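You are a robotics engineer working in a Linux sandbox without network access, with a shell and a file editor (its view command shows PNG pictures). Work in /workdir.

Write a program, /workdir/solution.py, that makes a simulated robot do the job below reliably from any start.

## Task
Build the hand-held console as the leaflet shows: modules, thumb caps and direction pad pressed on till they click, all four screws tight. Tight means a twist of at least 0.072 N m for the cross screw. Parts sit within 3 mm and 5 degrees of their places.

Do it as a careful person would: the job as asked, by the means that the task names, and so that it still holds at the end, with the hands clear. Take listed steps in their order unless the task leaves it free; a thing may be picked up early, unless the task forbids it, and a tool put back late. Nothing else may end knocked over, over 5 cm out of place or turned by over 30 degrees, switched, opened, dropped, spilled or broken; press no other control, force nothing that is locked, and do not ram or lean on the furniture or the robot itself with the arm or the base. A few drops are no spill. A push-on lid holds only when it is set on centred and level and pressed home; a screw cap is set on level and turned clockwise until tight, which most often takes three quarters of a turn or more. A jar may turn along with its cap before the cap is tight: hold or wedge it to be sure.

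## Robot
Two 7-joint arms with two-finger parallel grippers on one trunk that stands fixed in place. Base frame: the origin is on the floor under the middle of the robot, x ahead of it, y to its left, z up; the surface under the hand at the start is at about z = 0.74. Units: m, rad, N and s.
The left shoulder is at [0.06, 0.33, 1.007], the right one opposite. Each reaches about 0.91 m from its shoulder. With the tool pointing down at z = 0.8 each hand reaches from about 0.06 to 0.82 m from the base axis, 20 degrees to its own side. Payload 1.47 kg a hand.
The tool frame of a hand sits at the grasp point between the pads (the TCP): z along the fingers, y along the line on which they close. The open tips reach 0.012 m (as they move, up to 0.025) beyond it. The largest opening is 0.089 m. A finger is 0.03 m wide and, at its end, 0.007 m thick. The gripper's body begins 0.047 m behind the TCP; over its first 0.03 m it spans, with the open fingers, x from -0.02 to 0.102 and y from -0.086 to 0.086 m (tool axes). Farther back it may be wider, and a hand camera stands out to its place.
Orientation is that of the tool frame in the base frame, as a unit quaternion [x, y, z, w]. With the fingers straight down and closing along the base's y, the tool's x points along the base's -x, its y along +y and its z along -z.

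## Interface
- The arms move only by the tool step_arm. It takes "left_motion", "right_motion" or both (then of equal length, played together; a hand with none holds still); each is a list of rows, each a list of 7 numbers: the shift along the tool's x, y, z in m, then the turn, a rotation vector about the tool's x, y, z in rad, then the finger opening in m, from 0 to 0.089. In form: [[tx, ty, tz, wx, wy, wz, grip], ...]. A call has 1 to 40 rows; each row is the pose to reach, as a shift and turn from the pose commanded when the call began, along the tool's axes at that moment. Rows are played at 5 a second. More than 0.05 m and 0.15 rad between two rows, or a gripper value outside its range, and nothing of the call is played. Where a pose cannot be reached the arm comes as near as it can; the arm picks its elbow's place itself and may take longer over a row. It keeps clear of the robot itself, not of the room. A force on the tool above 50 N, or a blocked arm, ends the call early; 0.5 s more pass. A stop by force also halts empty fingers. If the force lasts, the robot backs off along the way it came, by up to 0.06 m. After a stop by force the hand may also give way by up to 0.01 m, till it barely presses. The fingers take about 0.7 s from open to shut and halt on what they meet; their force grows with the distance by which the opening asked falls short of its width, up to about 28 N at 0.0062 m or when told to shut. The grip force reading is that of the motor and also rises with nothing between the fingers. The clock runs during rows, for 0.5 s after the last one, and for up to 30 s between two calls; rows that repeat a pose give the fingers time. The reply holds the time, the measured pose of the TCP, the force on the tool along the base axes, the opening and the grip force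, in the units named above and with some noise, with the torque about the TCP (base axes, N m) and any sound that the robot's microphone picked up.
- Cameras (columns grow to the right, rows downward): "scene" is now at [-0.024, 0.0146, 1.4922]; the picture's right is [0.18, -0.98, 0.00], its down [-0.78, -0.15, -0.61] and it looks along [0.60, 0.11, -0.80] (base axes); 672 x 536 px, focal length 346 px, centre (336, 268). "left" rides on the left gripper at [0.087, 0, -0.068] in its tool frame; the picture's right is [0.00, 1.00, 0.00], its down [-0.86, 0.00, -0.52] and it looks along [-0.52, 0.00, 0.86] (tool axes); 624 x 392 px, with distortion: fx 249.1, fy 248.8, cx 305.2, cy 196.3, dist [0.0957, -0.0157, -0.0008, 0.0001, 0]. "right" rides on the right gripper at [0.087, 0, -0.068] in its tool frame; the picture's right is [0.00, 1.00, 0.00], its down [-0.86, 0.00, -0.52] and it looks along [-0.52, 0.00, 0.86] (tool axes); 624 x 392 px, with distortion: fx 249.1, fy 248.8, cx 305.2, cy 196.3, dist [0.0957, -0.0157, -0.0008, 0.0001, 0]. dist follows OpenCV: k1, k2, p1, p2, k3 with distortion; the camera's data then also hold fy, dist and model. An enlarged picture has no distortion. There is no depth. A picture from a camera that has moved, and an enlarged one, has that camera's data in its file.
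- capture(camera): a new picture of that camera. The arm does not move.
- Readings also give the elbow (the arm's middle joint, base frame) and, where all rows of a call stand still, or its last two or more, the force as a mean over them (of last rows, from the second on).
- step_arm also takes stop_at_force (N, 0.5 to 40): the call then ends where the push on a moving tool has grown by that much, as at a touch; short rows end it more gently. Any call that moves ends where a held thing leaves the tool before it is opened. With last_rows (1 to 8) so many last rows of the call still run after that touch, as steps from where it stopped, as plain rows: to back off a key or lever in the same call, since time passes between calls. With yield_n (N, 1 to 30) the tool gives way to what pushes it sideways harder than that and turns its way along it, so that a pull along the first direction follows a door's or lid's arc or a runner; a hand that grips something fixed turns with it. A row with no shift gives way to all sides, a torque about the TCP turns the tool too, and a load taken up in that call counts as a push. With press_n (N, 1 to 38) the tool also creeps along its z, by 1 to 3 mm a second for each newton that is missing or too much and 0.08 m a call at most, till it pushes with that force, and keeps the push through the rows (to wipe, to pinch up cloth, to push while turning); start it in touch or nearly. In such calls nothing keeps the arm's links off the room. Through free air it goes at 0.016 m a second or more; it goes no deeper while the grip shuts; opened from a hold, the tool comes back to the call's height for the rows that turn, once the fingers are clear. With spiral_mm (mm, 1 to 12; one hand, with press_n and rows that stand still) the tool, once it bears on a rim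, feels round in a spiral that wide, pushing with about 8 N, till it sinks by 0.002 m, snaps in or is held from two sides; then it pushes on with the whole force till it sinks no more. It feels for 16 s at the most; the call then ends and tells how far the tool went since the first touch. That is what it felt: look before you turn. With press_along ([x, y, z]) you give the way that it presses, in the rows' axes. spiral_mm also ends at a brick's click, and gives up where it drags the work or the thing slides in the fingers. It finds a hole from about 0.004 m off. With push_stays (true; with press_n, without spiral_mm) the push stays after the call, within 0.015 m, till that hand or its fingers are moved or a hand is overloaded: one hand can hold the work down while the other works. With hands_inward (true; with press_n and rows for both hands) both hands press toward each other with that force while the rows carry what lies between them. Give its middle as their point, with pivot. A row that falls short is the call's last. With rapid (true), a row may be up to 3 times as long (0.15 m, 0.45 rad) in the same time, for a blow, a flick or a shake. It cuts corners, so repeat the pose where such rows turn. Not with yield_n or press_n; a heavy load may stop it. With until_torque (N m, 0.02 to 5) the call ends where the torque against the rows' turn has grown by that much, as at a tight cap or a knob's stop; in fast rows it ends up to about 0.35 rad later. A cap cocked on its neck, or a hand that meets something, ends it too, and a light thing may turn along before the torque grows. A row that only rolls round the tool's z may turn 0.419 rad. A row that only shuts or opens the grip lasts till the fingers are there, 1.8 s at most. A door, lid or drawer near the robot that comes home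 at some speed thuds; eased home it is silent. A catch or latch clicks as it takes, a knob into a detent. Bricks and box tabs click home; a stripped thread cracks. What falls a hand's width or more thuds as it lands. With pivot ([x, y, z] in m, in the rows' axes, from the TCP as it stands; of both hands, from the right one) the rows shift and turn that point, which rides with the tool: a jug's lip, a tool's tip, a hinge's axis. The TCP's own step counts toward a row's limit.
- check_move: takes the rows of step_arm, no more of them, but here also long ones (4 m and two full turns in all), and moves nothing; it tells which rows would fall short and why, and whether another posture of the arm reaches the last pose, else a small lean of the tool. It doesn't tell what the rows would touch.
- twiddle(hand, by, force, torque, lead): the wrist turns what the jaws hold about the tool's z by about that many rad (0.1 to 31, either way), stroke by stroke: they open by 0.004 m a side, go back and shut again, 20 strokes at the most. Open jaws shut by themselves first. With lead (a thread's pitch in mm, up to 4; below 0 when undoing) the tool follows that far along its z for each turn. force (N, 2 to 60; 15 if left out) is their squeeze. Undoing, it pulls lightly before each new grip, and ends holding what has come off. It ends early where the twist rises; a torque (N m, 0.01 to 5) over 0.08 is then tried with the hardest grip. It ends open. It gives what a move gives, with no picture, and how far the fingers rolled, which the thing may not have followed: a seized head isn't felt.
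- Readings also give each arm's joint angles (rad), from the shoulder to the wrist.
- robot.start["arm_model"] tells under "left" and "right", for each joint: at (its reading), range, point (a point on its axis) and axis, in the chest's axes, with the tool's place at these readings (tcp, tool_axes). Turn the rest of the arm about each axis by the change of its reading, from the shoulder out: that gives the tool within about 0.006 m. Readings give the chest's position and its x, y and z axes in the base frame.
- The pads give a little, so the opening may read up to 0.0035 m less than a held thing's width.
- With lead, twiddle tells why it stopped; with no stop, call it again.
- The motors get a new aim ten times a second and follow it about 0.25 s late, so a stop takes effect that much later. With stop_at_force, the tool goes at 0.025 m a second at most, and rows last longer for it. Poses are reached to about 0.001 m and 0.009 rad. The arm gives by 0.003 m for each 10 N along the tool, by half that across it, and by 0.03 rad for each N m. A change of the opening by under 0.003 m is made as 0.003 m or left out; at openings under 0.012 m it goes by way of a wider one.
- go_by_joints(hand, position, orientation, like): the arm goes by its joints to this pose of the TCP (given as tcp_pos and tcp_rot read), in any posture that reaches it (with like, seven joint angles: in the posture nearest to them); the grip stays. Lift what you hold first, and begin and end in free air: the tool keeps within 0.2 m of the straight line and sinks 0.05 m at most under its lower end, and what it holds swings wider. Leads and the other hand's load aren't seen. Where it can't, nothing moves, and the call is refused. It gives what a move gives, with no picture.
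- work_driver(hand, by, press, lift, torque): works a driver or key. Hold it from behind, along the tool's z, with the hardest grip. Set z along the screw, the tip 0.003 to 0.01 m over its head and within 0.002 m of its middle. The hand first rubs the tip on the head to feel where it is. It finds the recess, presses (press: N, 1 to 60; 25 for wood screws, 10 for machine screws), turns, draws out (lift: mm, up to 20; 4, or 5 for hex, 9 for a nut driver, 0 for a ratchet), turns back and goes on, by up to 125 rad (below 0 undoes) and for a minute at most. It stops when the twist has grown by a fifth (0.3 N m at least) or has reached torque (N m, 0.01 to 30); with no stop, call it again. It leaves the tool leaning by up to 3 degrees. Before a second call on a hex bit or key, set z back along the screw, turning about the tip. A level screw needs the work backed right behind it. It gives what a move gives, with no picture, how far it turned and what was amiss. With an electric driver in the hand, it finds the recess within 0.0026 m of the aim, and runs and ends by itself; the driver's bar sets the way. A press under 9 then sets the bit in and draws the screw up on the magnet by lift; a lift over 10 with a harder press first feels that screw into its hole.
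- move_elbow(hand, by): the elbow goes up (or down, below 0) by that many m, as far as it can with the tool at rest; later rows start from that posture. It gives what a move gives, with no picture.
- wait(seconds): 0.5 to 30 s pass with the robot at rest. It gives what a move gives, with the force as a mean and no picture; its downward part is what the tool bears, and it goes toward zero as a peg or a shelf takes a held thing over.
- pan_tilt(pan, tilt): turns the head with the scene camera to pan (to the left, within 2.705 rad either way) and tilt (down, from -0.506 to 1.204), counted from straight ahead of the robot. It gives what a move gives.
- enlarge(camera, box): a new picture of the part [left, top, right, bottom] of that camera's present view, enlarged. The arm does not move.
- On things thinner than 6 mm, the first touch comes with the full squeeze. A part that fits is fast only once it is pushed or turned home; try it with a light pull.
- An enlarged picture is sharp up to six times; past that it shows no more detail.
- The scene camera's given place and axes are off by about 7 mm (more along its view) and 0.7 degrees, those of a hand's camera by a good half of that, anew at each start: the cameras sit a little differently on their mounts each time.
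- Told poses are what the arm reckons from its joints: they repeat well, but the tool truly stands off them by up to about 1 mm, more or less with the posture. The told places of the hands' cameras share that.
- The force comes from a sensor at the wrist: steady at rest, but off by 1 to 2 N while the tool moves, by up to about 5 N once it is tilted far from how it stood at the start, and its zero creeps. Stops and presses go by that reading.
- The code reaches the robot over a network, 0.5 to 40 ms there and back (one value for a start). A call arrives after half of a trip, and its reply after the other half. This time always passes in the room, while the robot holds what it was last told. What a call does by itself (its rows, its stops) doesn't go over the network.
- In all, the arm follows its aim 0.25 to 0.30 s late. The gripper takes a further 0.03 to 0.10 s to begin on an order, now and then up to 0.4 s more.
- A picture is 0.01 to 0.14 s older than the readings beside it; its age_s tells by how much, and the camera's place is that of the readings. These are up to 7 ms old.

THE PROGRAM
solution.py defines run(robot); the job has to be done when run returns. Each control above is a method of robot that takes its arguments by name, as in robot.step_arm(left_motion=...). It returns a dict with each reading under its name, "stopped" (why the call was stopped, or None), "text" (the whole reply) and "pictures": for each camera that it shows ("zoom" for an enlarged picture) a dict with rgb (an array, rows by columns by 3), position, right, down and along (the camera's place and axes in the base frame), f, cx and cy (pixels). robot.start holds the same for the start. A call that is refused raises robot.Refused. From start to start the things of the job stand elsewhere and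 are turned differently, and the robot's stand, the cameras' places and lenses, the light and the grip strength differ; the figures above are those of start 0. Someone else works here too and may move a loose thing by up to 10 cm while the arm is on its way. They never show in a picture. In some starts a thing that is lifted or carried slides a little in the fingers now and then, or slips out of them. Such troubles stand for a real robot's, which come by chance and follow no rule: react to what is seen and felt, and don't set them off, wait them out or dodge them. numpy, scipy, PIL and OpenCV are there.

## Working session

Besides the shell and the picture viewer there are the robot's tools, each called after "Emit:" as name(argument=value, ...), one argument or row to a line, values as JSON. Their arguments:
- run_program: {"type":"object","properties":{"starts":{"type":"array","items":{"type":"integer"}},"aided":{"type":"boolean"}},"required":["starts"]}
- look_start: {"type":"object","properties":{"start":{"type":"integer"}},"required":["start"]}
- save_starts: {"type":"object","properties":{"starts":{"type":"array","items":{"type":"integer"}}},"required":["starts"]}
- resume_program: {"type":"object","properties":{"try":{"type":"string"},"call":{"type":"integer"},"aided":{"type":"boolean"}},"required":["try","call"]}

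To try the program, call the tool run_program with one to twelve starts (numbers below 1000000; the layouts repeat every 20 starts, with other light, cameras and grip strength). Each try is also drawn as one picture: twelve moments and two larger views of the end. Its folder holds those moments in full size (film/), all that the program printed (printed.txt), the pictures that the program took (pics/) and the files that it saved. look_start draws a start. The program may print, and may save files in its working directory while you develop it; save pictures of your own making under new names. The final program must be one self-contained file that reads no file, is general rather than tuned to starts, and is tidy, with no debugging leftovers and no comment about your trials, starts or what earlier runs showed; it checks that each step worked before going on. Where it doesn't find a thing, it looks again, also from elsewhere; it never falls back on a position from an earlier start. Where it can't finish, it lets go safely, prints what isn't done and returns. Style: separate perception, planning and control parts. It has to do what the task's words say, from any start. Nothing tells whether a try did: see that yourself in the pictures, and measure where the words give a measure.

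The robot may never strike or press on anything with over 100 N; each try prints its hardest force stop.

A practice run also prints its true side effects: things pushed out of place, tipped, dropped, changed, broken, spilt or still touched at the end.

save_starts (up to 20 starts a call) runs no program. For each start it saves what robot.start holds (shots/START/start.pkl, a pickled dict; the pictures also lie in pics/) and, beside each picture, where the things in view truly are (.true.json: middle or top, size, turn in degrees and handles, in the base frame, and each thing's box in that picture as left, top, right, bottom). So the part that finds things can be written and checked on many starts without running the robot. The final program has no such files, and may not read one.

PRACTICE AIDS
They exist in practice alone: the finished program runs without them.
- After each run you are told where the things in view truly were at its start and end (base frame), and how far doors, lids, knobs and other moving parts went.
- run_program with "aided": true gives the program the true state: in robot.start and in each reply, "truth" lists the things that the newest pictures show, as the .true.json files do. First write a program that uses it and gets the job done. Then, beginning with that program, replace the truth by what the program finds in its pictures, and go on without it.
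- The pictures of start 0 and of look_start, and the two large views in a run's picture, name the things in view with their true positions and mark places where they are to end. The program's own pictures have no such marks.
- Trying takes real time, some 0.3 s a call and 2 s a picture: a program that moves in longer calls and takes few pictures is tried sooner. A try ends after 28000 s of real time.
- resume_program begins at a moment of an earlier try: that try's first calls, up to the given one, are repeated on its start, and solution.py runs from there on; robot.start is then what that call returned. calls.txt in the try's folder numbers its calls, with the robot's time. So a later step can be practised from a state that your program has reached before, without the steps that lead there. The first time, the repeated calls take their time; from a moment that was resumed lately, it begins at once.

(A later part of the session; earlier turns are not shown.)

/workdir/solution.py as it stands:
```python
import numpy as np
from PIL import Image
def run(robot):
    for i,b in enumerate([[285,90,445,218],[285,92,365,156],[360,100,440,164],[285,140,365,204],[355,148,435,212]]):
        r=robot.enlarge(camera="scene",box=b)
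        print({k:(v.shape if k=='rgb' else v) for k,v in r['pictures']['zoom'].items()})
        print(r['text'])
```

View /workdir/pics/m.png

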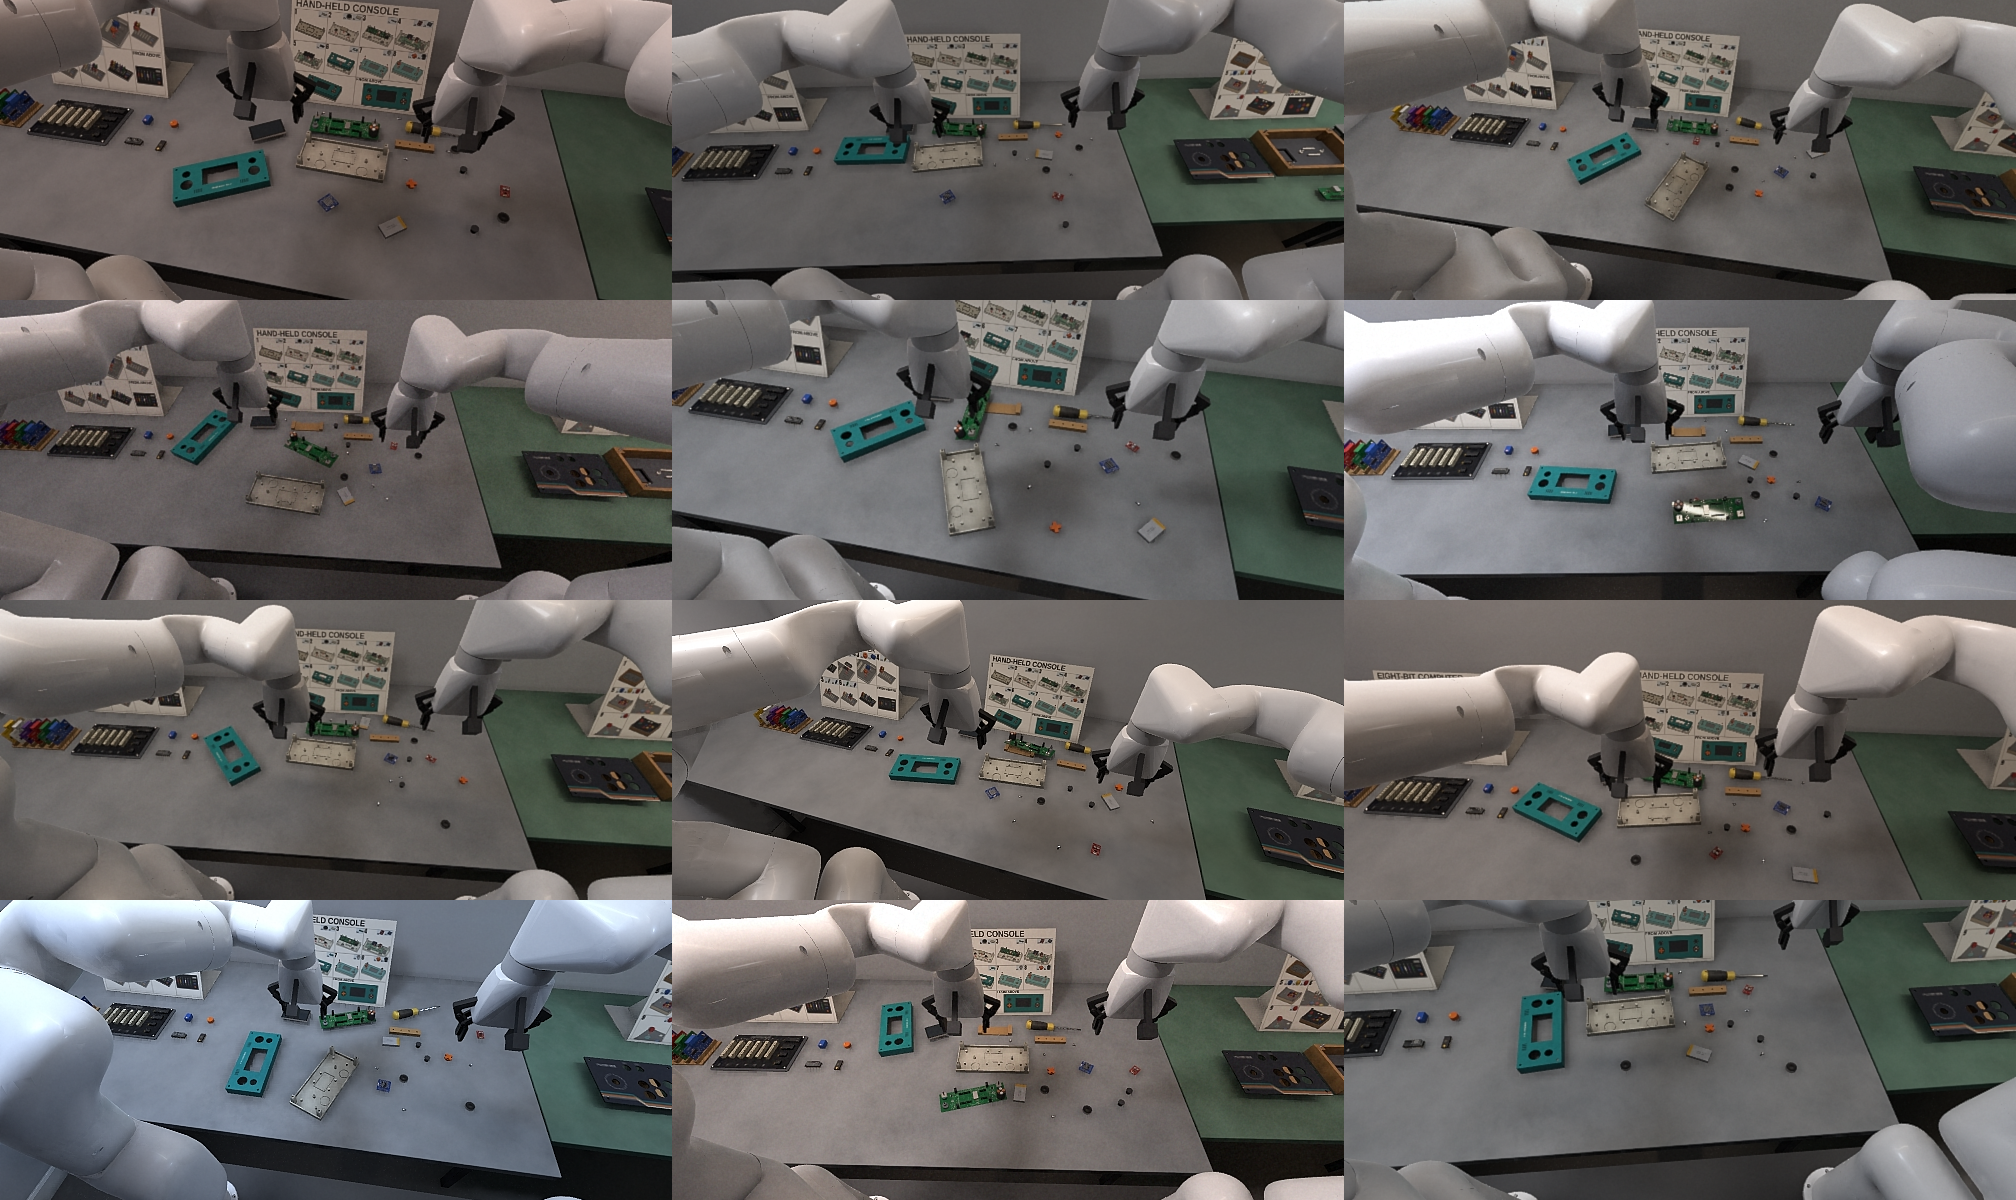

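```bash
mkdir -p /workdir/dev; cd /workdir; cat > dev/lib0.py <<'E'
import numpy as np, cv2, time, pickle, os
from scipy.spatial.transform import Rotation as Rot
np.set_printoptions(precision=4,suppress=True,linewidth=200)
def Rz(a): return Rot.from_rotvec([0,0,a]).as_matrix()
def Ry(a): return Rot.from_rotvec([0,a,0]).as_matrix()
def Rx(a): return Rot.from_rotvec([a,0,0]).as_matrix()
DOWN=np.diag([-1.,1,-1])
CAM_AT=np.array([0.087,0,-0.068]); CAM_TILT=np.arctan2(0.5175,0.8557)
class Arm:
    def __init__(s,robot,side):
        s.r=robot; s.side=side; s.take(robot.start); s.grip=0.089
    def take(s,o):
        s.o=o; s.p=np.array(o[s.side+'_tcp_pos']); s.R=Rot.from_quat(o[s.side+'_tcp_rot']).as_matrix(); s.q=np.array(o[s.side+'_joint angles'])
        s.w=o[s.side+'_grip_width']; s.f=np.array(o[s.side+'_force'])
    def rows(s,p,R,step=0.04,turn=0.14):
        d=s.R.T@(np.array(p)-s.p); w=Rot.from_matrix(s.R.T@R).as_rotvec()
        n=int(max(1,np.ceil(np.linalg.norm(d)/step),np.ceil(np.linalg.norm(w)/turn)))
        return [[*map(float,d*k/n),*map(float,w*k/n),s.grip] for k in range(1,n+1)]
    def step(s,rows,**k):
        o=s.r.step_arm(**{s.side+'_motion':rows},**k); s.take(o); return o
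    def move(s,p,R=None,step=0.04,turn=0.14,**k):
        R=s.R if R is None else R
        rows=s.rows(p,R,step,turn)
        return s.step(rows[:40],**k)
    def look(s,pt,dist,yaw=0):
        R=Rz(yaw)@DOWN@Ry(CAM_TILT)
        cam=np.array(pt)+[0,0,dist]
        s.move(cam-R@CAM_AT,R)
        return s.move(cam-R@CAM_AT,R)
E
cat > dev/e1.py <<'E'
def run(robot):
    L=Arm(robot,'left'); R=Arm(robot,'right')
    t=time.time()
    o=R.move([0.45,-0.35,1.05]); print(time.time()-t,o['text'],o.keys(),list(o['pictures']))
    def shot(a,name,box):
        t=time.time();o=robot.enlarge(camera=a.side,box=box); print(name,a.p,a.q,time.time()-t,o['text'],{k:v for k,v in o['pictures']['zoom'].items() if k!='rgb'})
    def zb(z,du=0,dv=0): return [305+du-312/z,196+dv-196/z,305+du+312/z,196+dv+196/z]
    L.look([0.573,0.107,0.75],0.25); shot(L,'back',zb(2.2)); shot(L,'back',zb(4.4,-62));shot(L,'back',zb(4.4,62))
    L.look([0.687,0.122,0.76],0.25); shot(L,'brd',zb(2.2)); shot(L,'back',zb(4.4,-55));shot(L,'back',zb(4.4,55))
    L.look([0.445,0.411,0.76],0.25,0.47); shot(L,'front',zb(2.1))
    L.look([0.632,0.345,0.76],0.25,0.5); shot(L,'screen',zb(4))
    L.look([0.424,0.12,0.75],0.2,0.5); shot(L,'proc',zb(5))
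    L.move([0.4,0.4,1.05])
    for p in [[0.542,-0.322,0.75],[0.461,-0.31,0.75],[0.413,-0.238,0.75],[0.385,-0.046,0.745],[0.518,-0.083,0.75],[0.606,-0.064,0.744]]:
        R.look(p,0.17); shot(R,'x',zb(4 if p[0]<0.4 else 6))
    R.look([0.70,-0.12,0.75],0.25); shot(R,'drv',zb(2))
    print(robot.capture(camera='right')['text'])
E
cat dev/lib0.py dev/e1.py > solution.py
```

```text
(no output)
```

Emit:
run_program(
  starts=[0],
)

```text
start 0: the program ran to its end; ended at 35 s after 43 calls; force stops 0; side effects: none; picture: runs/003_start0/film.png
truly, at the start (base frame, m): beige back shell middle [0.573, 0.107, 0.76], turned -92.0 degrees; silver flat battery middle [0.385, -0.046, 0.745], turned 127.0 degrees; green main board middle [0.687, 0.122, 0.77], turned -90.0 degrees; black screen middle [0.632, 0.345, 0.757], turned -59.0 degrees; teal front shell middle [0.445, 0.411, 0.754], turned -63.0 degrees; round speaker middle [0.665, -0.201, 0.744], turned 134.0 degrees; round speaker middle [0.461, -0.31, 0.744], turned 36.0 degrees; blue processor module middle [0.424, 0.12, 0.747], turned -41.0 degrees; red amplifier module middle [0.542, -0.322, 0.747], turned -96.0 degrees; black thumb cap middle [0.591, -0.218, 0.748], turned -160.0 degrees; black thumb cap middle [0.413, -0.238, 0.748], turned -40.0 degrees; orange direction pad middle [0.518, -0.083, 0.747], turned 12.0 degrees; cross screw middle [0.656, -0.18, 0.744], turned 110.0 degrees; cross screw middle [0.765, -0.036, 0.744], turned -73.0 degrees; cross screw middle [0.606, -0.064, 0.744], turned 72.0 degrees; screw block middle [0.654, -0.085, 0.747], turned -90.0 degrees
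truly, at the end (base frame, m): beige back shell middle [0.573, 0.107, 0.76], turned -92.0 degrees; silver flat battery middle [0.385, -0.046, 0.745], turned 127.0 degrees; green main board middle [0.687, 0.122, 0.77], turned -90.0 degrees; black screen middle [0.632, 0.345, 0.757], turned -59.0 degrees; teal front shell middle [0.445, 0.411, 0.754], turned -63.0 degrees; round speaker middle [0.665, -0.201, 0.744], turned 134.0 degrees; round speaker middle [0.461, -0.31, 0.744], turned 36.0 degrees; blue processor module middle [0.424, 0.12, 0.747], turned -41.0 degrees; red amplifier module middle [0.542, -0.322, 0.747], turned -96.0 degrees; black thumb cap middle [0.591, -0.218, 0.748], turned -160.0 degrees; black thumb cap middle [0.413, -0.238, 0.748], turned -40.0 degrees; orange direction pad middle [0.518, -0.083, 0.747], turned 12.0 degrees; cross screw middle [0.656, -0.18, 0.744], turned 110.0 degrees; cross screw middle [0.606, -0.064, 0.744], turned 72.0 degrees; screw block middle [0.654, -0.085, 0.747], turned -90.0 degrees; cross screwdriver middle [0.72, -0.157, 0.755], turned -91.0 degrees
: array([ 0.5407, -0.3243,  0.9195]), 'right': array([0.0025, 1.    , 0.0004]), 'down': array([ 1.    , -0.0025,  0.0007]), 'along': array([ 0.0007,  0.0004, -1.    ]), 'f': 1480.1, 'cx': 313.0, 'cy': 195.7, 'age_s': 0.051}
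x [ 0.5009 -0.3101  0.8172] [ 2.395 -0.812 -2.155  1.724 -0.511  1.529 -2.705] 0.3531301021575928 5.94 times; it has an f, cx and cy of its own {'position': array([ 0.4613, -0.3115,  0.9191]), 'right': array([0.0019, 1.    , 0.0072]), 'down': array([ 1.    , -0.0019,  0.0008]), 'along': array([ 0.0008,  0.0072, -1.    ]), 'f': 1480.1, 'cx': 313.0, 'cy': 195.7, 'age_s': 0.054}
x [ 0.452  -0.2371  0.817 ] [ 2.398 -0.742 -2.066  1.922 -0.447  1.421 -2.559] 0.4041409492492676 5.94 times; it has an f, cx and cy of its own {'position': array([ 0.4123, -0.2375,  0.9188]), 'right': array([ 0.0016,  1.    , -0.    ]), 'down': array([ 1.    , -0.0016, -0.0007]), 'along': array([-0.0007, -0.    , -1.    ]), 'f': 1480.1, 'cx': 313.0, 'cy': 195.7, 'age_s': 0.046}
x [ 0.4232 -0.0462  0.8125] [ 2.82  -0.876 -2.079  1.775 -0.396  1.349 -2.248] 0.3963348865509033 3.98 times; it has an f, cx and cy of its own {'position': array([ 0.3831, -0.0479,  0.9142]), 'right': array([0.0011, 1.    , 0.0104]), 'down': array([ 1.    , -0.0011,  0.0056]), 'along': array([ 0.0056,  0.0104, -0.9999]), 'f': 990.2, 'cx': 312.7, 'cy': 195.2, 'age_s': 0.05}
x [ 0.5576 -0.083   0.8163] [ 3.047 -1.114 -2.238  1.093 -0.476  1.693 -2.45 ] 0.3496558666229248 5.94 times; it has an f, cx and cy of its own {'position': array([ 0.518 , -0.0835,  0.9183]), 'right': array([0.001, 1.   , 0.   ]), 'down': array([ 1.    , -0.0009,  0.001 ]), 'along': array([ 0.001,  0.   , -1.   ]), 'f': 1480.1, 'cx': 313.0, 'cy': 195.7, 'age_s': 0.054}
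x [ 0.5808 -0.0782  0.8155] [ 3.063 -1.468 -1.627  0.798 -1.075  1.998 -2.332] 0.32372260093688965 5.94 times; it has an f, cx and cy of its own {'position': array([ 0.5412, -0.079 ,  0.9177]), 'right': array([0.0006, 1.    , 0.0006]), 'down': array([ 1.    , -0.0006,  0.002 ]), 'along': array([ 0.002 ,  0.0006, -1.    ]), 'f': 1480.1, 'cx': 313.0, 'cy': 195.7, 'age_s': 0.043}
drv [ 0.5821 -0.0799  0.8165] [ 3.067 -1.466 -1.628  0.787 -1.075  2.004 -2.339] 0.333376407623291 2.01 times; it has an f, cx and cy of its own {'position': array([ 0.5423, -0.0807,  0.9185]), 'right': array([0.0006, 1.    , 0.0006]), 'down': array([ 1.    , -0.0006,  0.0022]), 'along': array([ 0.0022,  0.0006, -1.    ]), 'f': 500.1, 'cx': 312.4, 'cy': 194.5, 'age_s': 0.043}
taken
```

```bash
cd /workdir; head -c 2500 runs/003_start0/printed.txt; cat > dev/mont.py <<'E'
import sys,glob
from PIL import Image
def mont(files,out,cols=2,scale=1.0,gain=1.0):
    ims=[Image.open(f).convert('RGB') if isinstance(f,str) else Image.fromarray(f) for f in files]
    w=int(max(i.width for i in ims)*scale);h=int(max(i.height for i in ims)*scale)
    M=Image.new('RGB',(w*cols,h*((len(ims)+cols-1)//cols)))
    for k,i in enumerate(ims):
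        if scale!=1: i=i.resize((int(i.width*scale),int(i.height*scale)),Image.LANCZOS)
        if gain!=1: i=i.point(lambda v:int(255*(v/255)**(1/gain)))
        M.paste(i,((k%cols)*w,(k//cols)*h))
    M.save(out)
if __name__=='__main__':
    mont(sys.argv[4:],'/workdir/pics/m.png',int(sys.argv[1]),float(sys.argv[2]),float(sys.argv[3]))
E
ls runs/003_start0/pics/*.png | xargs -n1 basename | tr '\n' ' '; python3 dev/mont.py 3 1 1.3 $(ls runs/003_start0/pics/*zoom.png | head -15)
```

```text
0.6131510734558105 time: 2.6
left_tcp_pos: [0.4098, 0.215, 1.0558]
left_tcp_rot: [0.0, 1.0, 0.0, 0.0]
left_force: [-0.2, -0.1, 0.2]
left_moment: [0.01, -0.02, 0.0]
left_grip_width: 0.0889
left_grasp_force: 0.2
left_joint angles: [0.653, -0.394, -0.276, 2.157, -0.106, 1.365, -2.724]
left_elbow: [0.0159, 0.3809, 1.2969]
right_tcp_pos: [0.4504, -0.3487, 1.0501]
right_tcp_rot: [-0.002, 1.0, -0.001, 0.0]
right_force: [-0.2, 0.0, -0.2]
right_moment: [0.0, -0.02, -0.01]
right_grip_width: 0.0889
right_grasp_force: 0.1
right_joint angles: [0.49, -0.34, -0.456, 2.107, -0.154, 1.344, -3.054]
right_elbow: [0.024, -0.3751, 1.299]
right joints allow a turn about the tool's z of: [6.283, 0.0]
chest position: [0.0, 0.0, 1.0071]
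chest axes: [[1.0, 0.0, 0.0], [0.0, 1.0, 0.0], [0.0, 0.0, 1.0]]
head pan, tilt: [0.185, 0.92] dict_keys(['stopped', 'text', 'time', 'left_tcp_pos', 'left_tcp_rot', 'left_force', 'left_moment', 'left_grip_width', 'left_grasp_force', 'left_joint angles', 'left_elbow', 'right_tcp_pos', 'right_tcp_rot', 'right_force', 'right_moment', 'right_grip_width', 'right_grasp_force', 'right_joint angles', 'right_elbow', "right joints allow a turn about the tool's z of", 'chest position', 'chest axes', 'head pan, tilt', 'pictures']) []
back [0.6015 0.1122 0.9043] [ 0.36   1.147 -0.223  0.438  0.349  2.063 -2.843] 0.49527978897094727 2.20 times; it has an f, cx and cy of its own {'position': array([0.5608, 0.1117, 1.0063]), 'right': array([0.0033, 1.    , 0.0011]), 'down': array([ 0.9997, -0.0032,  0.0263]), 'along': array([ 0.0263,  0.001 , -0.9997]), 'f': 548.5, 'cx': 312.3, 'cy': 194.6, 'age_s': 0.042}
back [0.6015 0.1122 0.9043] [ 0.36   1.147 -0.223  0.438  0.349  2.063 -2.843] 0.3186013698577881 4.37 times; it has an f, cx and cy of its own {'position': array([0.5608, 0.1117, 1.0062]), 'right': array([0.0032, 1.    , 0.0011]), 'down': array([ 0.9997, -0.0032,  0.0264]), 'along': array([ 0.0264,  0.001 , -0.9997]), 'f': 1088.5, 'cx': 576.8, 'cy': 195.3, 'age_s': 0.039}
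back [0.6015 0.1122 0.9043] [ 0.36   1.147 -0.223  0.438  0.349  2.063 -2.843] 0.3317606449127197 4.37 times; it has an f, cx and cy of its own {'position': array([0.5608, 0.1117, 1.0062]), 'right': array([0.0032, 1.    , 0.0011]), 'down': array([ 0.9997, -0.0032,  0.0264]), 'along': array([ 0.0264,  0.001 , -0.9997]), 'f': 1088.5, 'cx': 48.9, 'cy': 195.3, 'age_s': 0.046}
brd [0.6029 0.1124 0.9036] [ 0.321  1.171 -0.07   0.389  0.229  2.072 -2.806] 0.3138880729675293 2.20 times; it has an f, cx000_left.png 000_right.png 000_scene.png 005_zoom.png 006_zoom.png 007_zoom.png 010_zoom.png 011_zoom.png 012_zoom.png 016_zoom.png 019_zoom.png 023_zoom.png 028_zoom.png 031_zoom.png 035_zoom.png 038_zoom.png 041_zoom.png 045_zoom.png 048_zoom.png 049_right.png 
```

View /workdir/pics/m.png

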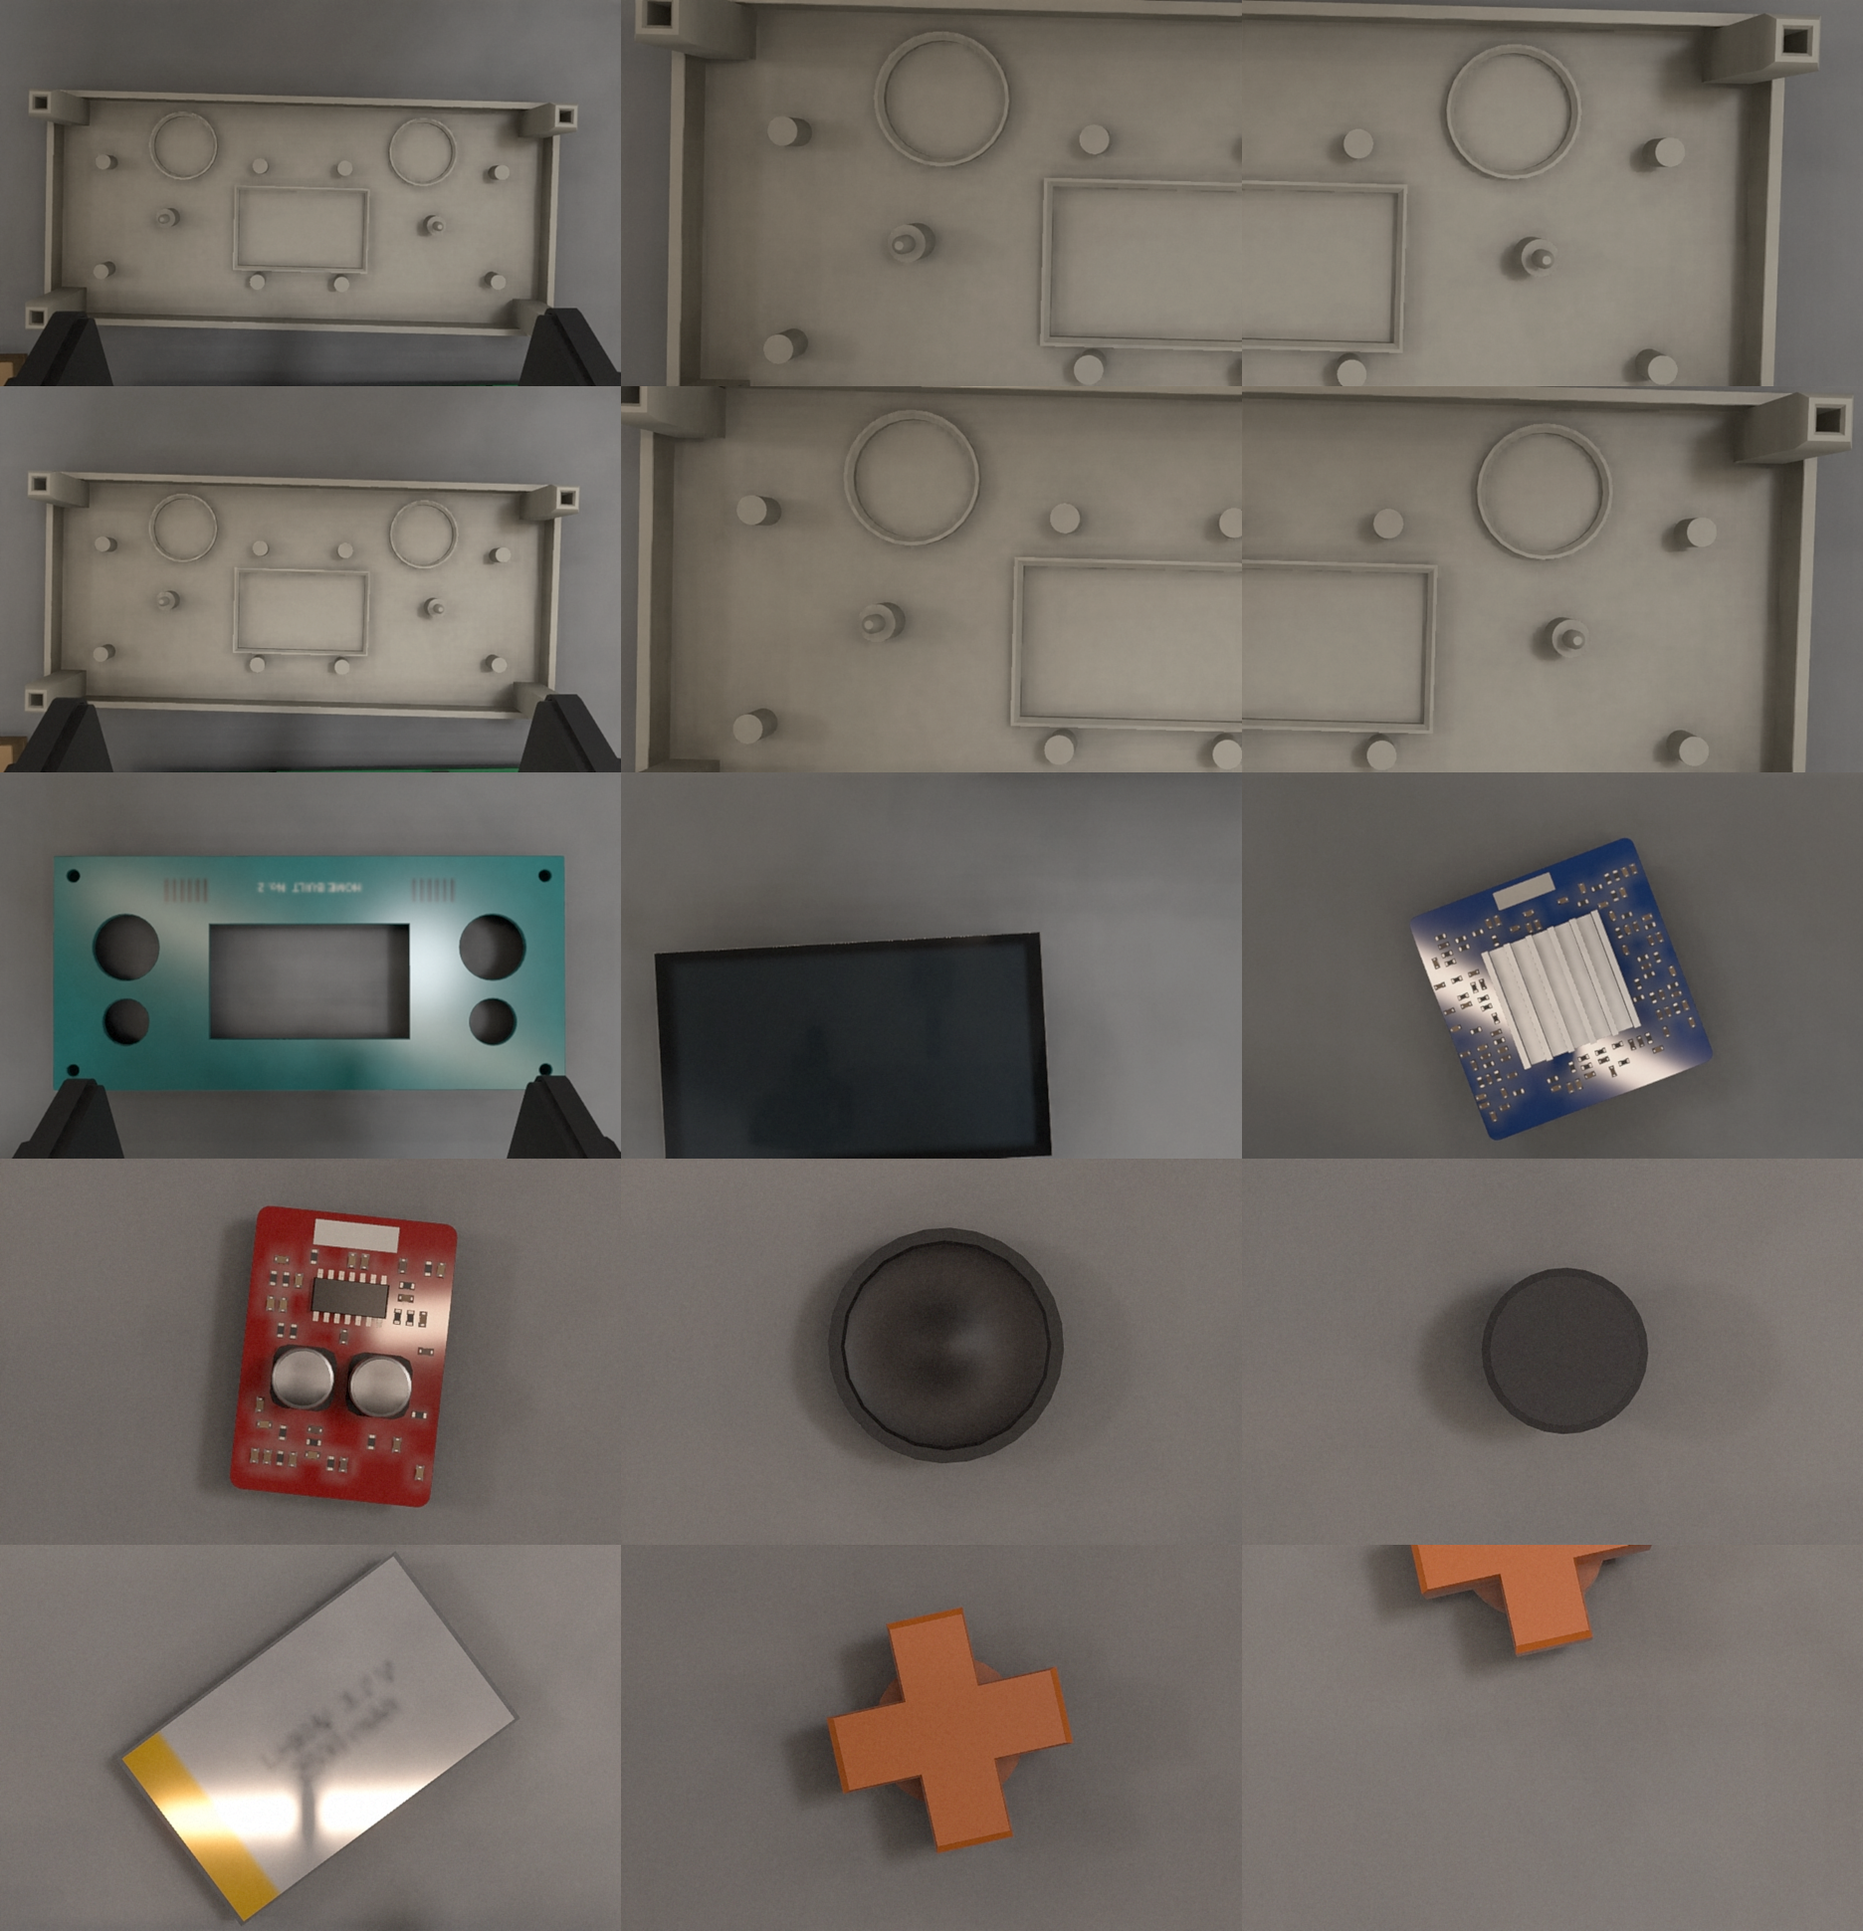

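```bash
cd /workdir; cat > dev/kin0.py <<'E'
import numpy as np,pickle
from scipy.spatial.transform import Rotation as Rot
np.set_printoptions(precision=4,suppress=True,linewidth=200)
def rod(a,t):
    K=np.array([[0,-a[2],a[1]],[a[2],0,-a[0]],[-a[1],a[0],0]]);return np.eye(3)+np.sin(t)*K+(1-np.cos(t))*K@K
def fk(m,q):
    R=np.eye(3);p=np.zeros(3);P=[];A=[]
    for i in range(7):
        a=np.array(m['axis'][i]);a=a/np.linalg.norm(a);c=np.array(m['point'][i])
        P.append(R@c+p);A.append(R@a)
        Ri=rod(a,q[i]-m['at'][i]); p=p+R@(c-Ri@c); R=R@Ri
    return R@m['tcp']+p,R@np.array(m['tool_axes']).T,np.array(P),np.array(A)
for s in [0,5,18]:
  d=pickle.load(open(f'shots/{s}/start.pkl','rb'))
  print(d['chest position'],d['left_tcp_pos'],d['right_tcp_pos'],d['left_joint angles'],d['right_joint angles'],d['head pan, tilt'])
  for side in ['left','right'][:2 if s==0 else 0]:
    p,R,P,A=fk(d['arm_model'][side],np.zeros(7));print(side,p,R.round(2).tolist());print(np.c_[P,A])
for s in range(20):
  d=pickle.load(open(f'shots/{s}/start.pkl','rb'));print(s,d['chest position'],d['left_tcp_pos'],d['right_tcp_pos'],d['left_joint angles'][6],d['right_joint angles'][6],d['pictures']['left']['f'],d['pictures']['scene']['f'])
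E
python3 dev/kin0.py; cat runs/003_start0/calls.txt | head -8
```

```text
[0.0, 0.0, 1.0071] [0.4099, 0.215, 1.0558] [0.4463, -0.1198, 1.0096] [0.653, -0.394, -0.276, 2.157, -0.106, 1.365, -2.724] [0.7, -0.126, -0.19, 2.054, -0.028, 1.211, -2.625] [0.185, 0.92]
left [-0.0411  0.33    0.8824] [[-1.0, 0.0, 0.0], [-0.0, -1.0, 0.0], [0.0, 0.0, 1.0]]
[[ 0.06    0.33    0.      0.      0.     -1.    ]
 [ 0.06    0.33    0.     -0.0001  1.      0.    ]
 [ 0.06    0.33    0.293   0.0001  0.     -1.    ]
 [ 0.1125  0.3299  0.293  -0.      1.     -0.    ]
 [ 0.0349  0.33    0.6355  0.0001  0.     -1.    ]
 [ 0.0349  0.33    0.6355 -0.0001  1.     -0.0001]
 [-0.0411  0.33    0.7326 -0.     -0.0001 -1.    ]]
right [-0.0408 -0.33    0.8823] [[-1.0, 0.0, 0.0], [-0.0, -1.0, 0.0], [0.0, 0.0, 1.0]]
[[ 0.06   -0.33    0.      0.      0.      1.    ]
 [ 0.06   -0.33    0.     -0.      1.      0.    ]
 [ 0.06   -0.33    0.293   0.0001  0.      1.    ]
 [ 0.1125 -0.3299  0.293  -0.0002  1.      0.    ]
 [ 0.0351 -0.33    0.6356  0.0001 -0.      1.    ]
 [ 0.0351 -0.33    0.6356 -0.0002  1.     -0.    ]
 [-0.0408 -0.33    0.7325  0.0002  0.      1.    ]]
[0.0, 0.0001, 1.0071] [0.4577, 0.0709, 1.0291] [0.4226, -0.3573, 1.05] [0.506, -0.016, 0.07, 1.88, 0.002, 1.276, -2.564] [-0.997, -0.559, 0.714, 2.173, 0.36, 1.421, 2.723] [-0.012, 0.902]
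[0.0002, 0.0, 1.007] [0.488, 0.2152, 0.9911] [0.4424, -0.136, 1.0417] [1.691, -0.428, -1.258, 2.065, -0.429, 1.248, -2.532] [0.965, -0.192, -0.452, 2.009, -0.086, 1.306, -2.599] [0.096, 0.873]
0 [0.0, 0.0, 1.0071] [0.4099, 0.215, 1.0558] [0.4463, -0.1198, 1.0096] -2.724 -2.625 249.1 346.3
1 [0.0001, -0.0002, 1.007] [0.4185, 0.197, 1.0362] [0.4131, -0.2087, 1.0642] -2.702 -2.424 249.1 264.9
2 [0.0, -0.0, 1.007] [0.42, 0.1951, 1.0523] [0.4139, -0.2053, 1.0306] -2.7 -2.417 249.1 253.5
3 [-0.0, 0.0, 1.0069] [0.4733, 0.2478, 1.012] [0.4428, -0.1346, 0.9885] -2.538 -2.611 249.1 259.0
4 [-0.0, -0.0003, 1.0071] [0.4104, 0.2135, 1.0226] [0.4358, -0.1559, 1.0209] -2.717 -2.459 249.1 338.0
5 [0.0, 0.0001, 1.0071] [0.4577, 0.0709, 1.0291] [0.4226, -0.3573, 1.05] -2.564 2.723 249.1 301.8
6 [0.0, 0.0001, 1.0071] [0.4393, 0.1452, 0.998] [0.4098, -0.2153, 1.0707] -2.653 -2.428 249.1 261.8
7 [0.0, 0.0001, 1.0068] [0.3929, 0.2445, 1.0856] [0.442, -0.1388, 1.0001] -2.574 -2.571 249.1 260.9
8 [0.0, 0.0001, 1.0071] [0.4398, 0.1447, 0.9972] [0.4283, -0.1749, 1.0766] -2.651 -2.436 249.1 318.8
9 [0.0, -0.0001, 1.0071] [0.5125, 0.1712, 0.9825] [0.3999, -0.2327, 1.0716] -2.801 -2.424 249.1 282.2
10 [0.0001, 0.0001, 1.007] [0.4483, 0.1152, 1.0212] [0.4029, -0.2277, 1.069] -2.632 -2.428 249.1 281.0
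11 [0.0002, -0.0002, 1.0069] [0.4411, 0.1388, 1.0052] [0.5473, -0.3168, 1.0023] -2.644 -2.691 249.1 338.6
12 [-0.0, 0.0, 1.007] [0.4272, 0.1779, 1.0086] [0.4318, -0.1672, 1.0502] -2.686 -2.429 249.1 316.9
13 [0.0, -0.0, 1.0072] [0.4656, 0.3484, 1.0399] [0.3881, -0.0508, 1.0857] 2.841 -2.445 249.1 343.9
14 [0.0001, 0.0001, 1.0069] [0.3799, 0.0965, 1.069] [0.4042, -0.2257, 1.0339] -2.484 -2.407 249.1 271.0
15 [-0.0, -0.0001, 1.007] [0.3678, 0.1347, 1.0841] [0.4406, -0.1404, 1.0132] -2.419 -2.478 249.1 299.8
16 [0.0001, -0.0001, 1.0072] [0.4594, 0.0585, 1.0213] [0.4458, -0.3767, 0.994] -2.543 2.759 249.1 263.6
17 [-0.0001, -0.0, 1.007] [0.4471, 0.1184, 1.0577] [0.4293, -0.2747, 1.0741] -2.595 -2.4 249.1 337.0
18 [0.0002, 0.0, 1.007] [0.488, 0.2152, 0.9911] [0.4424, -0.136, 1.0417] -2.532 -2.599 249.1 269.5
19 [-0.0, 0.0001, 1.0071] [0.3996, 0.2333, 1.0427] [0.4345, -0.1587, 1.0185] -2.74 -2.456 249.1 254.7
1 2.6 s step_arm
2 4.9 s step_arm
3 5.7 s step_arm
4 5.7 s enlarge
5 5.7 s enlarge
6 5.8 s enlarge
7 6.6 s step_arm
8 7.3 s step_arm
```

```bash
cd /workdir; cat > dev/lib0.py <<'E'
import numpy as np, cv2, time, pickle, os
from scipy.spatial.transform import Rotation as Rot
np.set_printoptions(precision=4,suppress=True,linewidth=200)
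def rod(a,t):
    K=np.array([[0,-a[2],a[1]],[a[2],0,-a[0]],[-a[1],a[0],0]]);return np.eye(3)+np.sin(t)*K+(1-np.cos(t))*K@K
def Rz(a): return rod([0,0,1],a)
def Ry(a): return rod([0,1,0],a)
def Rx(a): return rod([1,0,0],a)
DOWN=np.diag([1.,-1,-1])
CAM_AT=np.array([0.087,0,-0.068]); CAM_TILT=np.arctan2(0.5175,0.8557)
class Kin:
    def __init__(s,m,chest):
        s.ax=[np.array(a)/np.linalg.norm(a) for a in m['axis']]; s.pt=np.array(m['point'])+chest; s.at=np.array(m['at']); s.lim=np.array(m['range'])
        s.tcp=np.array(m['tcp'])+chest; s.R0=Rot.from_matrix(np.array(m['tool_axes']).T).as_matrix(); s.sg=np.sign(s.ax[0][2])
    def fk(s,q):
        R=np.eye(3);p=np.zeros(3);P=[];A=[]
        for i in range(7):
            c=s.pt[i];P.append(R@c+p);A.append(R@s.ax[i])
            Ri=rod(s.ax[i],q[i]-s.at[i]); p=p+R@(c-Ri@c); R=R@Ri
        return R@s.tcp+p,R@s.R0,np.array(P),np.array(A)
    def ik(s,p,R):
        w=p-0.247*R[:,2]-s.pt[0]; az=np.arctan2(w[1],w[0])
        q=np.array([s.sg*az,0.3,0,1.5,0,1.3,0.])
        R1=s.fk(q)[1]; d=R1.T@R; q[6]=-np.arctan2(d[1,0]-d[0,1],d[0,0]+d[1,1])*np.sign(-s.fk(q)[3][6]@R1[:,2])
        for it in range(60):
            p1,R1,P,A=s.fk(q); e=np.r_[p-p1,0.3*Rot.from_matrix(R@R1.T).as_rotvec(),-0.01*q[2]]
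            J=np.vstack([np.cross(A,p1-P).T,0.3*A.T,0.01*np.eye(7)[2]])
            dq=np.linalg.solve(J.T@J+1e-5*np.eye(7),J.T@e); dq*=min(1,0.4/np.abs(dq).max()); q+=dq
            q[6]=(q[6]+np.pi)%(2*np.pi)-np.pi; q[3]=max(q[3],0.0)
            if np.abs(dq).max()<1e-4:break
        return q,np.linalg.norm(e[:6])
class Arm:
    def __init__(s,robot,side):
        s.r=robot; s.side=side; s.take(robot.start); s.grip=0.089
        s.k=Kin(robot.start['arm_model'][side],np.array(robot.start['chest position']))
    def take(s,o):
        s.o=o; s.p=np.array(o[s.side+'_tcp_pos']); s.R=Rot.from_quat(o[s.side+'_tcp_rot']).as_matrix(); s.q=np.array(o[s.side+'_joint angles'])
        s.w=o[s.side+'_grip_width']; s.f=np.array(o[s.side+'_force'])
    def rows(s,p,R,step=0.04,turn=0.14):
        d=s.R.T@(np.array(p)-s.p); w=Rot.from_matrix(s.R.T@R).as_rotvec()
        n=int(max(1,np.ceil(np.linalg.norm(d)/step),np.ceil(np.linalg.norm(w)/turn)))
        return [[*map(float,d*k/n),*map(float,w*k/n),s.grip] for k in range(1,n+1)]
    def step(s,rows,**k):
        o=s.r.step_arm(**{s.side+'_motion':rows},**k); s.take(o); return o
    def move(s,p,R=None,step=0.04,turn=0.14,**k):
        R=s.R if R is None else R
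        rows=s.rows(p,R,step,turn)
        return s.step(rows[:40],**k)
    def go(s,p,R):
        p=np.array(p,float);q,e=s.k.ik(p,R);t=s.o['time']
        try: o=s.r.go_by_joints(hand=s.side,position=p.tolist(),orientation=Rot.from_matrix(R).as_quat().tolist(),like=np.clip(q,*s.k.lim.T).tolist()); s.take(o)
        except s.r.Refused as x: print('refused',x,q,e); return
        print('go',s.side,round(o['time']-t,1),'e%.4f'%e,q.round(2),(s.q-q).round(2),(s.p-p)*1000,o['stopped'])
    def look(s,pt,dist,yaw=0,tilt=0):
        R=Rz(yaw)@DOWN@Ry(CAM_TILT-tilt)
        cam=np.array(pt)-dist*(R@[-0.5175,0,0.8557])
        s.go(cam-R@CAM_AT,R)
    def shot(a,z,du=0,dv=0):
        return a.r.enlarge(camera=a.side,box=[305+du-312/z,196+dv-196/z,305+du+312/z,196+dv+196/z])['pictures']['zoom']
E
cat > dev/e1.py <<'E'
def run(robot):
    L=Arm(robot,'left'); R=Arm(robot,'right')
    R.go([0.35,-0.45,1.05],DOWN)
    L.look([0.687,0.122,0.76],0.2); L.shot(3.4,-60);L.shot(3.4,60)
    L.look([0.687,0.122,0.76],0.2,np.pi-0.6,0.8); L.shot(3.4,-55,-30);L.shot(3.4,55,20)
    L.look([0.424,0.12,0.745],0.16,0.5,1.0); L.shot(6)
    L.look([0.632,0.345,0.755],0.2,1.6,1.0); L.shot(3)
    L.look([0.445,0.411,0.75],0.25,1.6,0.9); L.shot(2.2)
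    L.go([0.35,0.45,1.05],DOWN)
    for p in [[0.542,-0.322,0.747],[0.461,-0.31,0.745],[0.413,-0.238,0.748],[0.518,-0.083,0.747]]:
        R.look(p,0.15,0,1.0); R.shot(6)
    R.look([0.606,-0.064,0.744],0.14,0,0.0); R.shot(6)
    R.look([0.70,-0.14,0.75],0.22); R.shot(2)
    for g in [0.089,0.0]:
        R.grip=g;R.step([[0,0,0,0,0,0,g]]);robot.capture(camera='right')
    for d in [0.002,0.0005,0.0005,-0.0005,-0.0005,0.0002,0.0002]:
        p=R.p.copy();R0=R.R.copy();R.step([[d,d,0,0,0,0,0]]);print(d,R0.T@(R.p-p)*1000)
    print(R.o['right_tcp_pos'],R.o['right_tcp_rot'],R.o['right_moment'])
E
cat dev/lib0.py dev/e1.py > solution.py
```

```text
(no output)
```

Emit:
run_program(
  starts=[0],
)

```text
start 0: the program ran to its end; ended at 39 s after 37 calls; force stops 0; side effects: none; picture: runs/004_start0/film.png
truly, at the start (base frame, m): beige back shell middle [0.573, 0.107, 0.76], turned -92.0 degrees; silver flat battery middle [0.385, -0.046, 0.745], turned 127.0 degrees; green main board middle [0.687, 0.122, 0.77], turned -90.0 degrees; black screen middle [0.632, 0.345, 0.757], turned -59.0 degrees; teal front shell middle [0.445, 0.411, 0.754], turned -63.0 degrees; round speaker middle [0.665, -0.201, 0.744], turned 134.0 degrees; round speaker middle [0.461, -0.31, 0.744], turned 36.0 degrees; blue processor module middle [0.424, 0.12, 0.747], turned -41.0 degrees; red amplifier module middle [0.542, -0.322, 0.747], turned -96.0 degrees; black thumb cap middle [0.591, -0.218, 0.748], turned -160.0 degrees; black thumb cap middle [0.413, -0.238, 0.748], turned -40.0 degrees; orange direction pad middle [0.518, -0.083, 0.747], turned 12.0 degrees; cross screw middle [0.656, -0.18, 0.744], turned 110.0 degrees; cross screw middle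 [0.765, -0.036, 0.744], turned -73.0 degrees; cross screw middle [0.606, -0.064, 0.744], turned 72.0 degrees; screw block middle [0.654, -0.085, 0.747], turned -90.0 degrees
truly, at the end (base frame, m): beige back shell middle [0.573, 0.107, 0.76], turned -92.0 degrees; silver flat battery middle [0.385, -0.046, 0.745], turned 127.0 degrees; green main board middle [0.687, 0.122, 0.77], turned -90.0 degrees; black screen middle [0.632, 0.345, 0.757], turned -59.0 degrees; teal front shell middle [0.445, 0.411, 0.754], turned -63.0 degrees; round speaker middle [0.665, -0.201, 0.744], turned 134.0 degrees; round speaker middle [0.461, -0.31, 0.744], turned 36.0 degrees; blue processor module middle [0.424, 0.12, 0.747], turned -41.0 degrees; red amplifier module middle [0.542, -0.322, 0.747], turned -96.0 degrees; black thumb cap middle [0.591, -0.218, 0.748], turned -160.0 degrees; black thumb cap middle [0.413, -0.238, 0.748], turned -40.0 degrees; orange direction pad middle [0.518, -0.083, 0.747], turned 12.0 degrees; cross screw middle [0.656, -0.18, 0.744], turned 110.0 degrees; cross screw middle [0.765, -0.036, 0.744], turned -73.0 degrees; cross screw middle [0.606, -0.064, 0.744], turned 72.0 degrees; cross screwdriver middle [0.72, -0.157, 0.755], turned -91.0 degrees
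go right 3.3 e0.0000 [-0.39 -0.57 -0.    2.32 -0.    1.39 -0.39] [ 0.01  0.   -0.   -0.   -0.    0.    0.01] [ 0.2 -0.1 -0.3] None
go left 8.2 e0.0000 [ 0.33  0.41 -0.    2.02 -0.72  0.26  0.99] [-0.    0.    0.01 -0.   -0.    0.    0.01] [-0.2447 -0.5    -0.6943] None
go left 2.7 e0.0000 [0.28 0.47 0.   1.82 0.14 0.61 2.72] [ 0.02  0.   -0.02  0.    0.02 -0.   -0.01] [ 0.0355 -0.0638 -0.3973] None
go left 3.3 e0.0000 [0.32 0.35 0.   2.07 0.37 1.08 0.58] [-0.01 -0.    0.01  0.01 -0.   -0.01  0.  ] [-0.4266  0.1566  0.482 ] None
go left 2.2 e0.0000 [-0.29  0.58  0.    1.64  0.5   1.1   1.04] [-0.01 -0.    0.01  0.   -0.   -0.    0.  ] [ 0.159  -1.6141  0.1696] None
go left 2.2 e0.0000 [-0.57  0.1   0.    2.21  0.35  1.05  0.82] [ 0.02  0.   -0.02 -0.01  0.    0.    0.  ] [ 1.8451 -0.6483  0.301 ] None
go left 3.0 e0.0000 [-0.39 -0.57 -0.    2.32  0.    1.39 -0.39] [ 0.03  0.   -0.02 -0.   -0.01 -0.    0.01] [0.2 0.2 0.1] None
go right 20.6 e0.0000 [0.01 0.66 0.   1.56 0.01 1.38 0.01] [-0.03  0.    0.03  0.   -0.02 -0.    0.01] [ 0.4343  0.     -0.5149] None
go right 1.2 e0.0000 [0.04 0.42 0.   1.96 0.02 1.22 0.03] [-0.01 -0.    0.01  0.01 -0.   -0.01  0.  ] [-0.0657 -0.3    -0.0149] None
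go right 1.0 e0.0000 [0.2  0.31 0.   2.13 0.09 1.16 0.14] [ 0.01 -0.   -0.01  0.01  0.   -0.   -0.  ] [-0.8657  0.1    -0.4149] None
go right 1.6 e0.0000 [0.4  0.75 0.   1.41 0.18 1.4  0.34] [-0.01 -0.    0.01  0.   -0.01 -0.    0.01] [ 0.0343  0.1    -0.2149] None
go right 2.4 e0.0000 [ 0.46  0.48 -0.    2.1  -1.28  0.24  1.67] [ 0.02 -0.   -0.02  0.    0.   -0.01  0.  ] [-0.2447  0.5     0.4066] None
go right 1.8 e0.0000 [ 0.3   0.41 -0.    2.   -0.64  0.26  0.88] [-0.01 -0.    0.02 -0.   -0.01  0.01  0.  ] [-0.1447  0.4     0.6055] None
0.002 [ 1.8511  2.1013 -0.1675]
0.0005 [0.4454 1.0002 0.0362]
0.0005 [ 0.6862 -0.3004  0.411 ]
-0.0005 [0. 0. 0.]
-0.0005 [-1.1486 -0.8002 -0.2245]
0.0002 [ 0.1373 -0.0999 -0.0345]
0.0002 [0.2222 1.4001 0.0198]
[0.6623, -0.1429, 0.868] [0.964, 0.0, 0.267, 0.001] [-0.02, 0.05, -0.01]
```

```bash
cd /workdir; python3 dev/mont.py 3 1 1.4 $(ls runs/004_start0/pics/*.png | tail -15)
```

```text
(no output)
```

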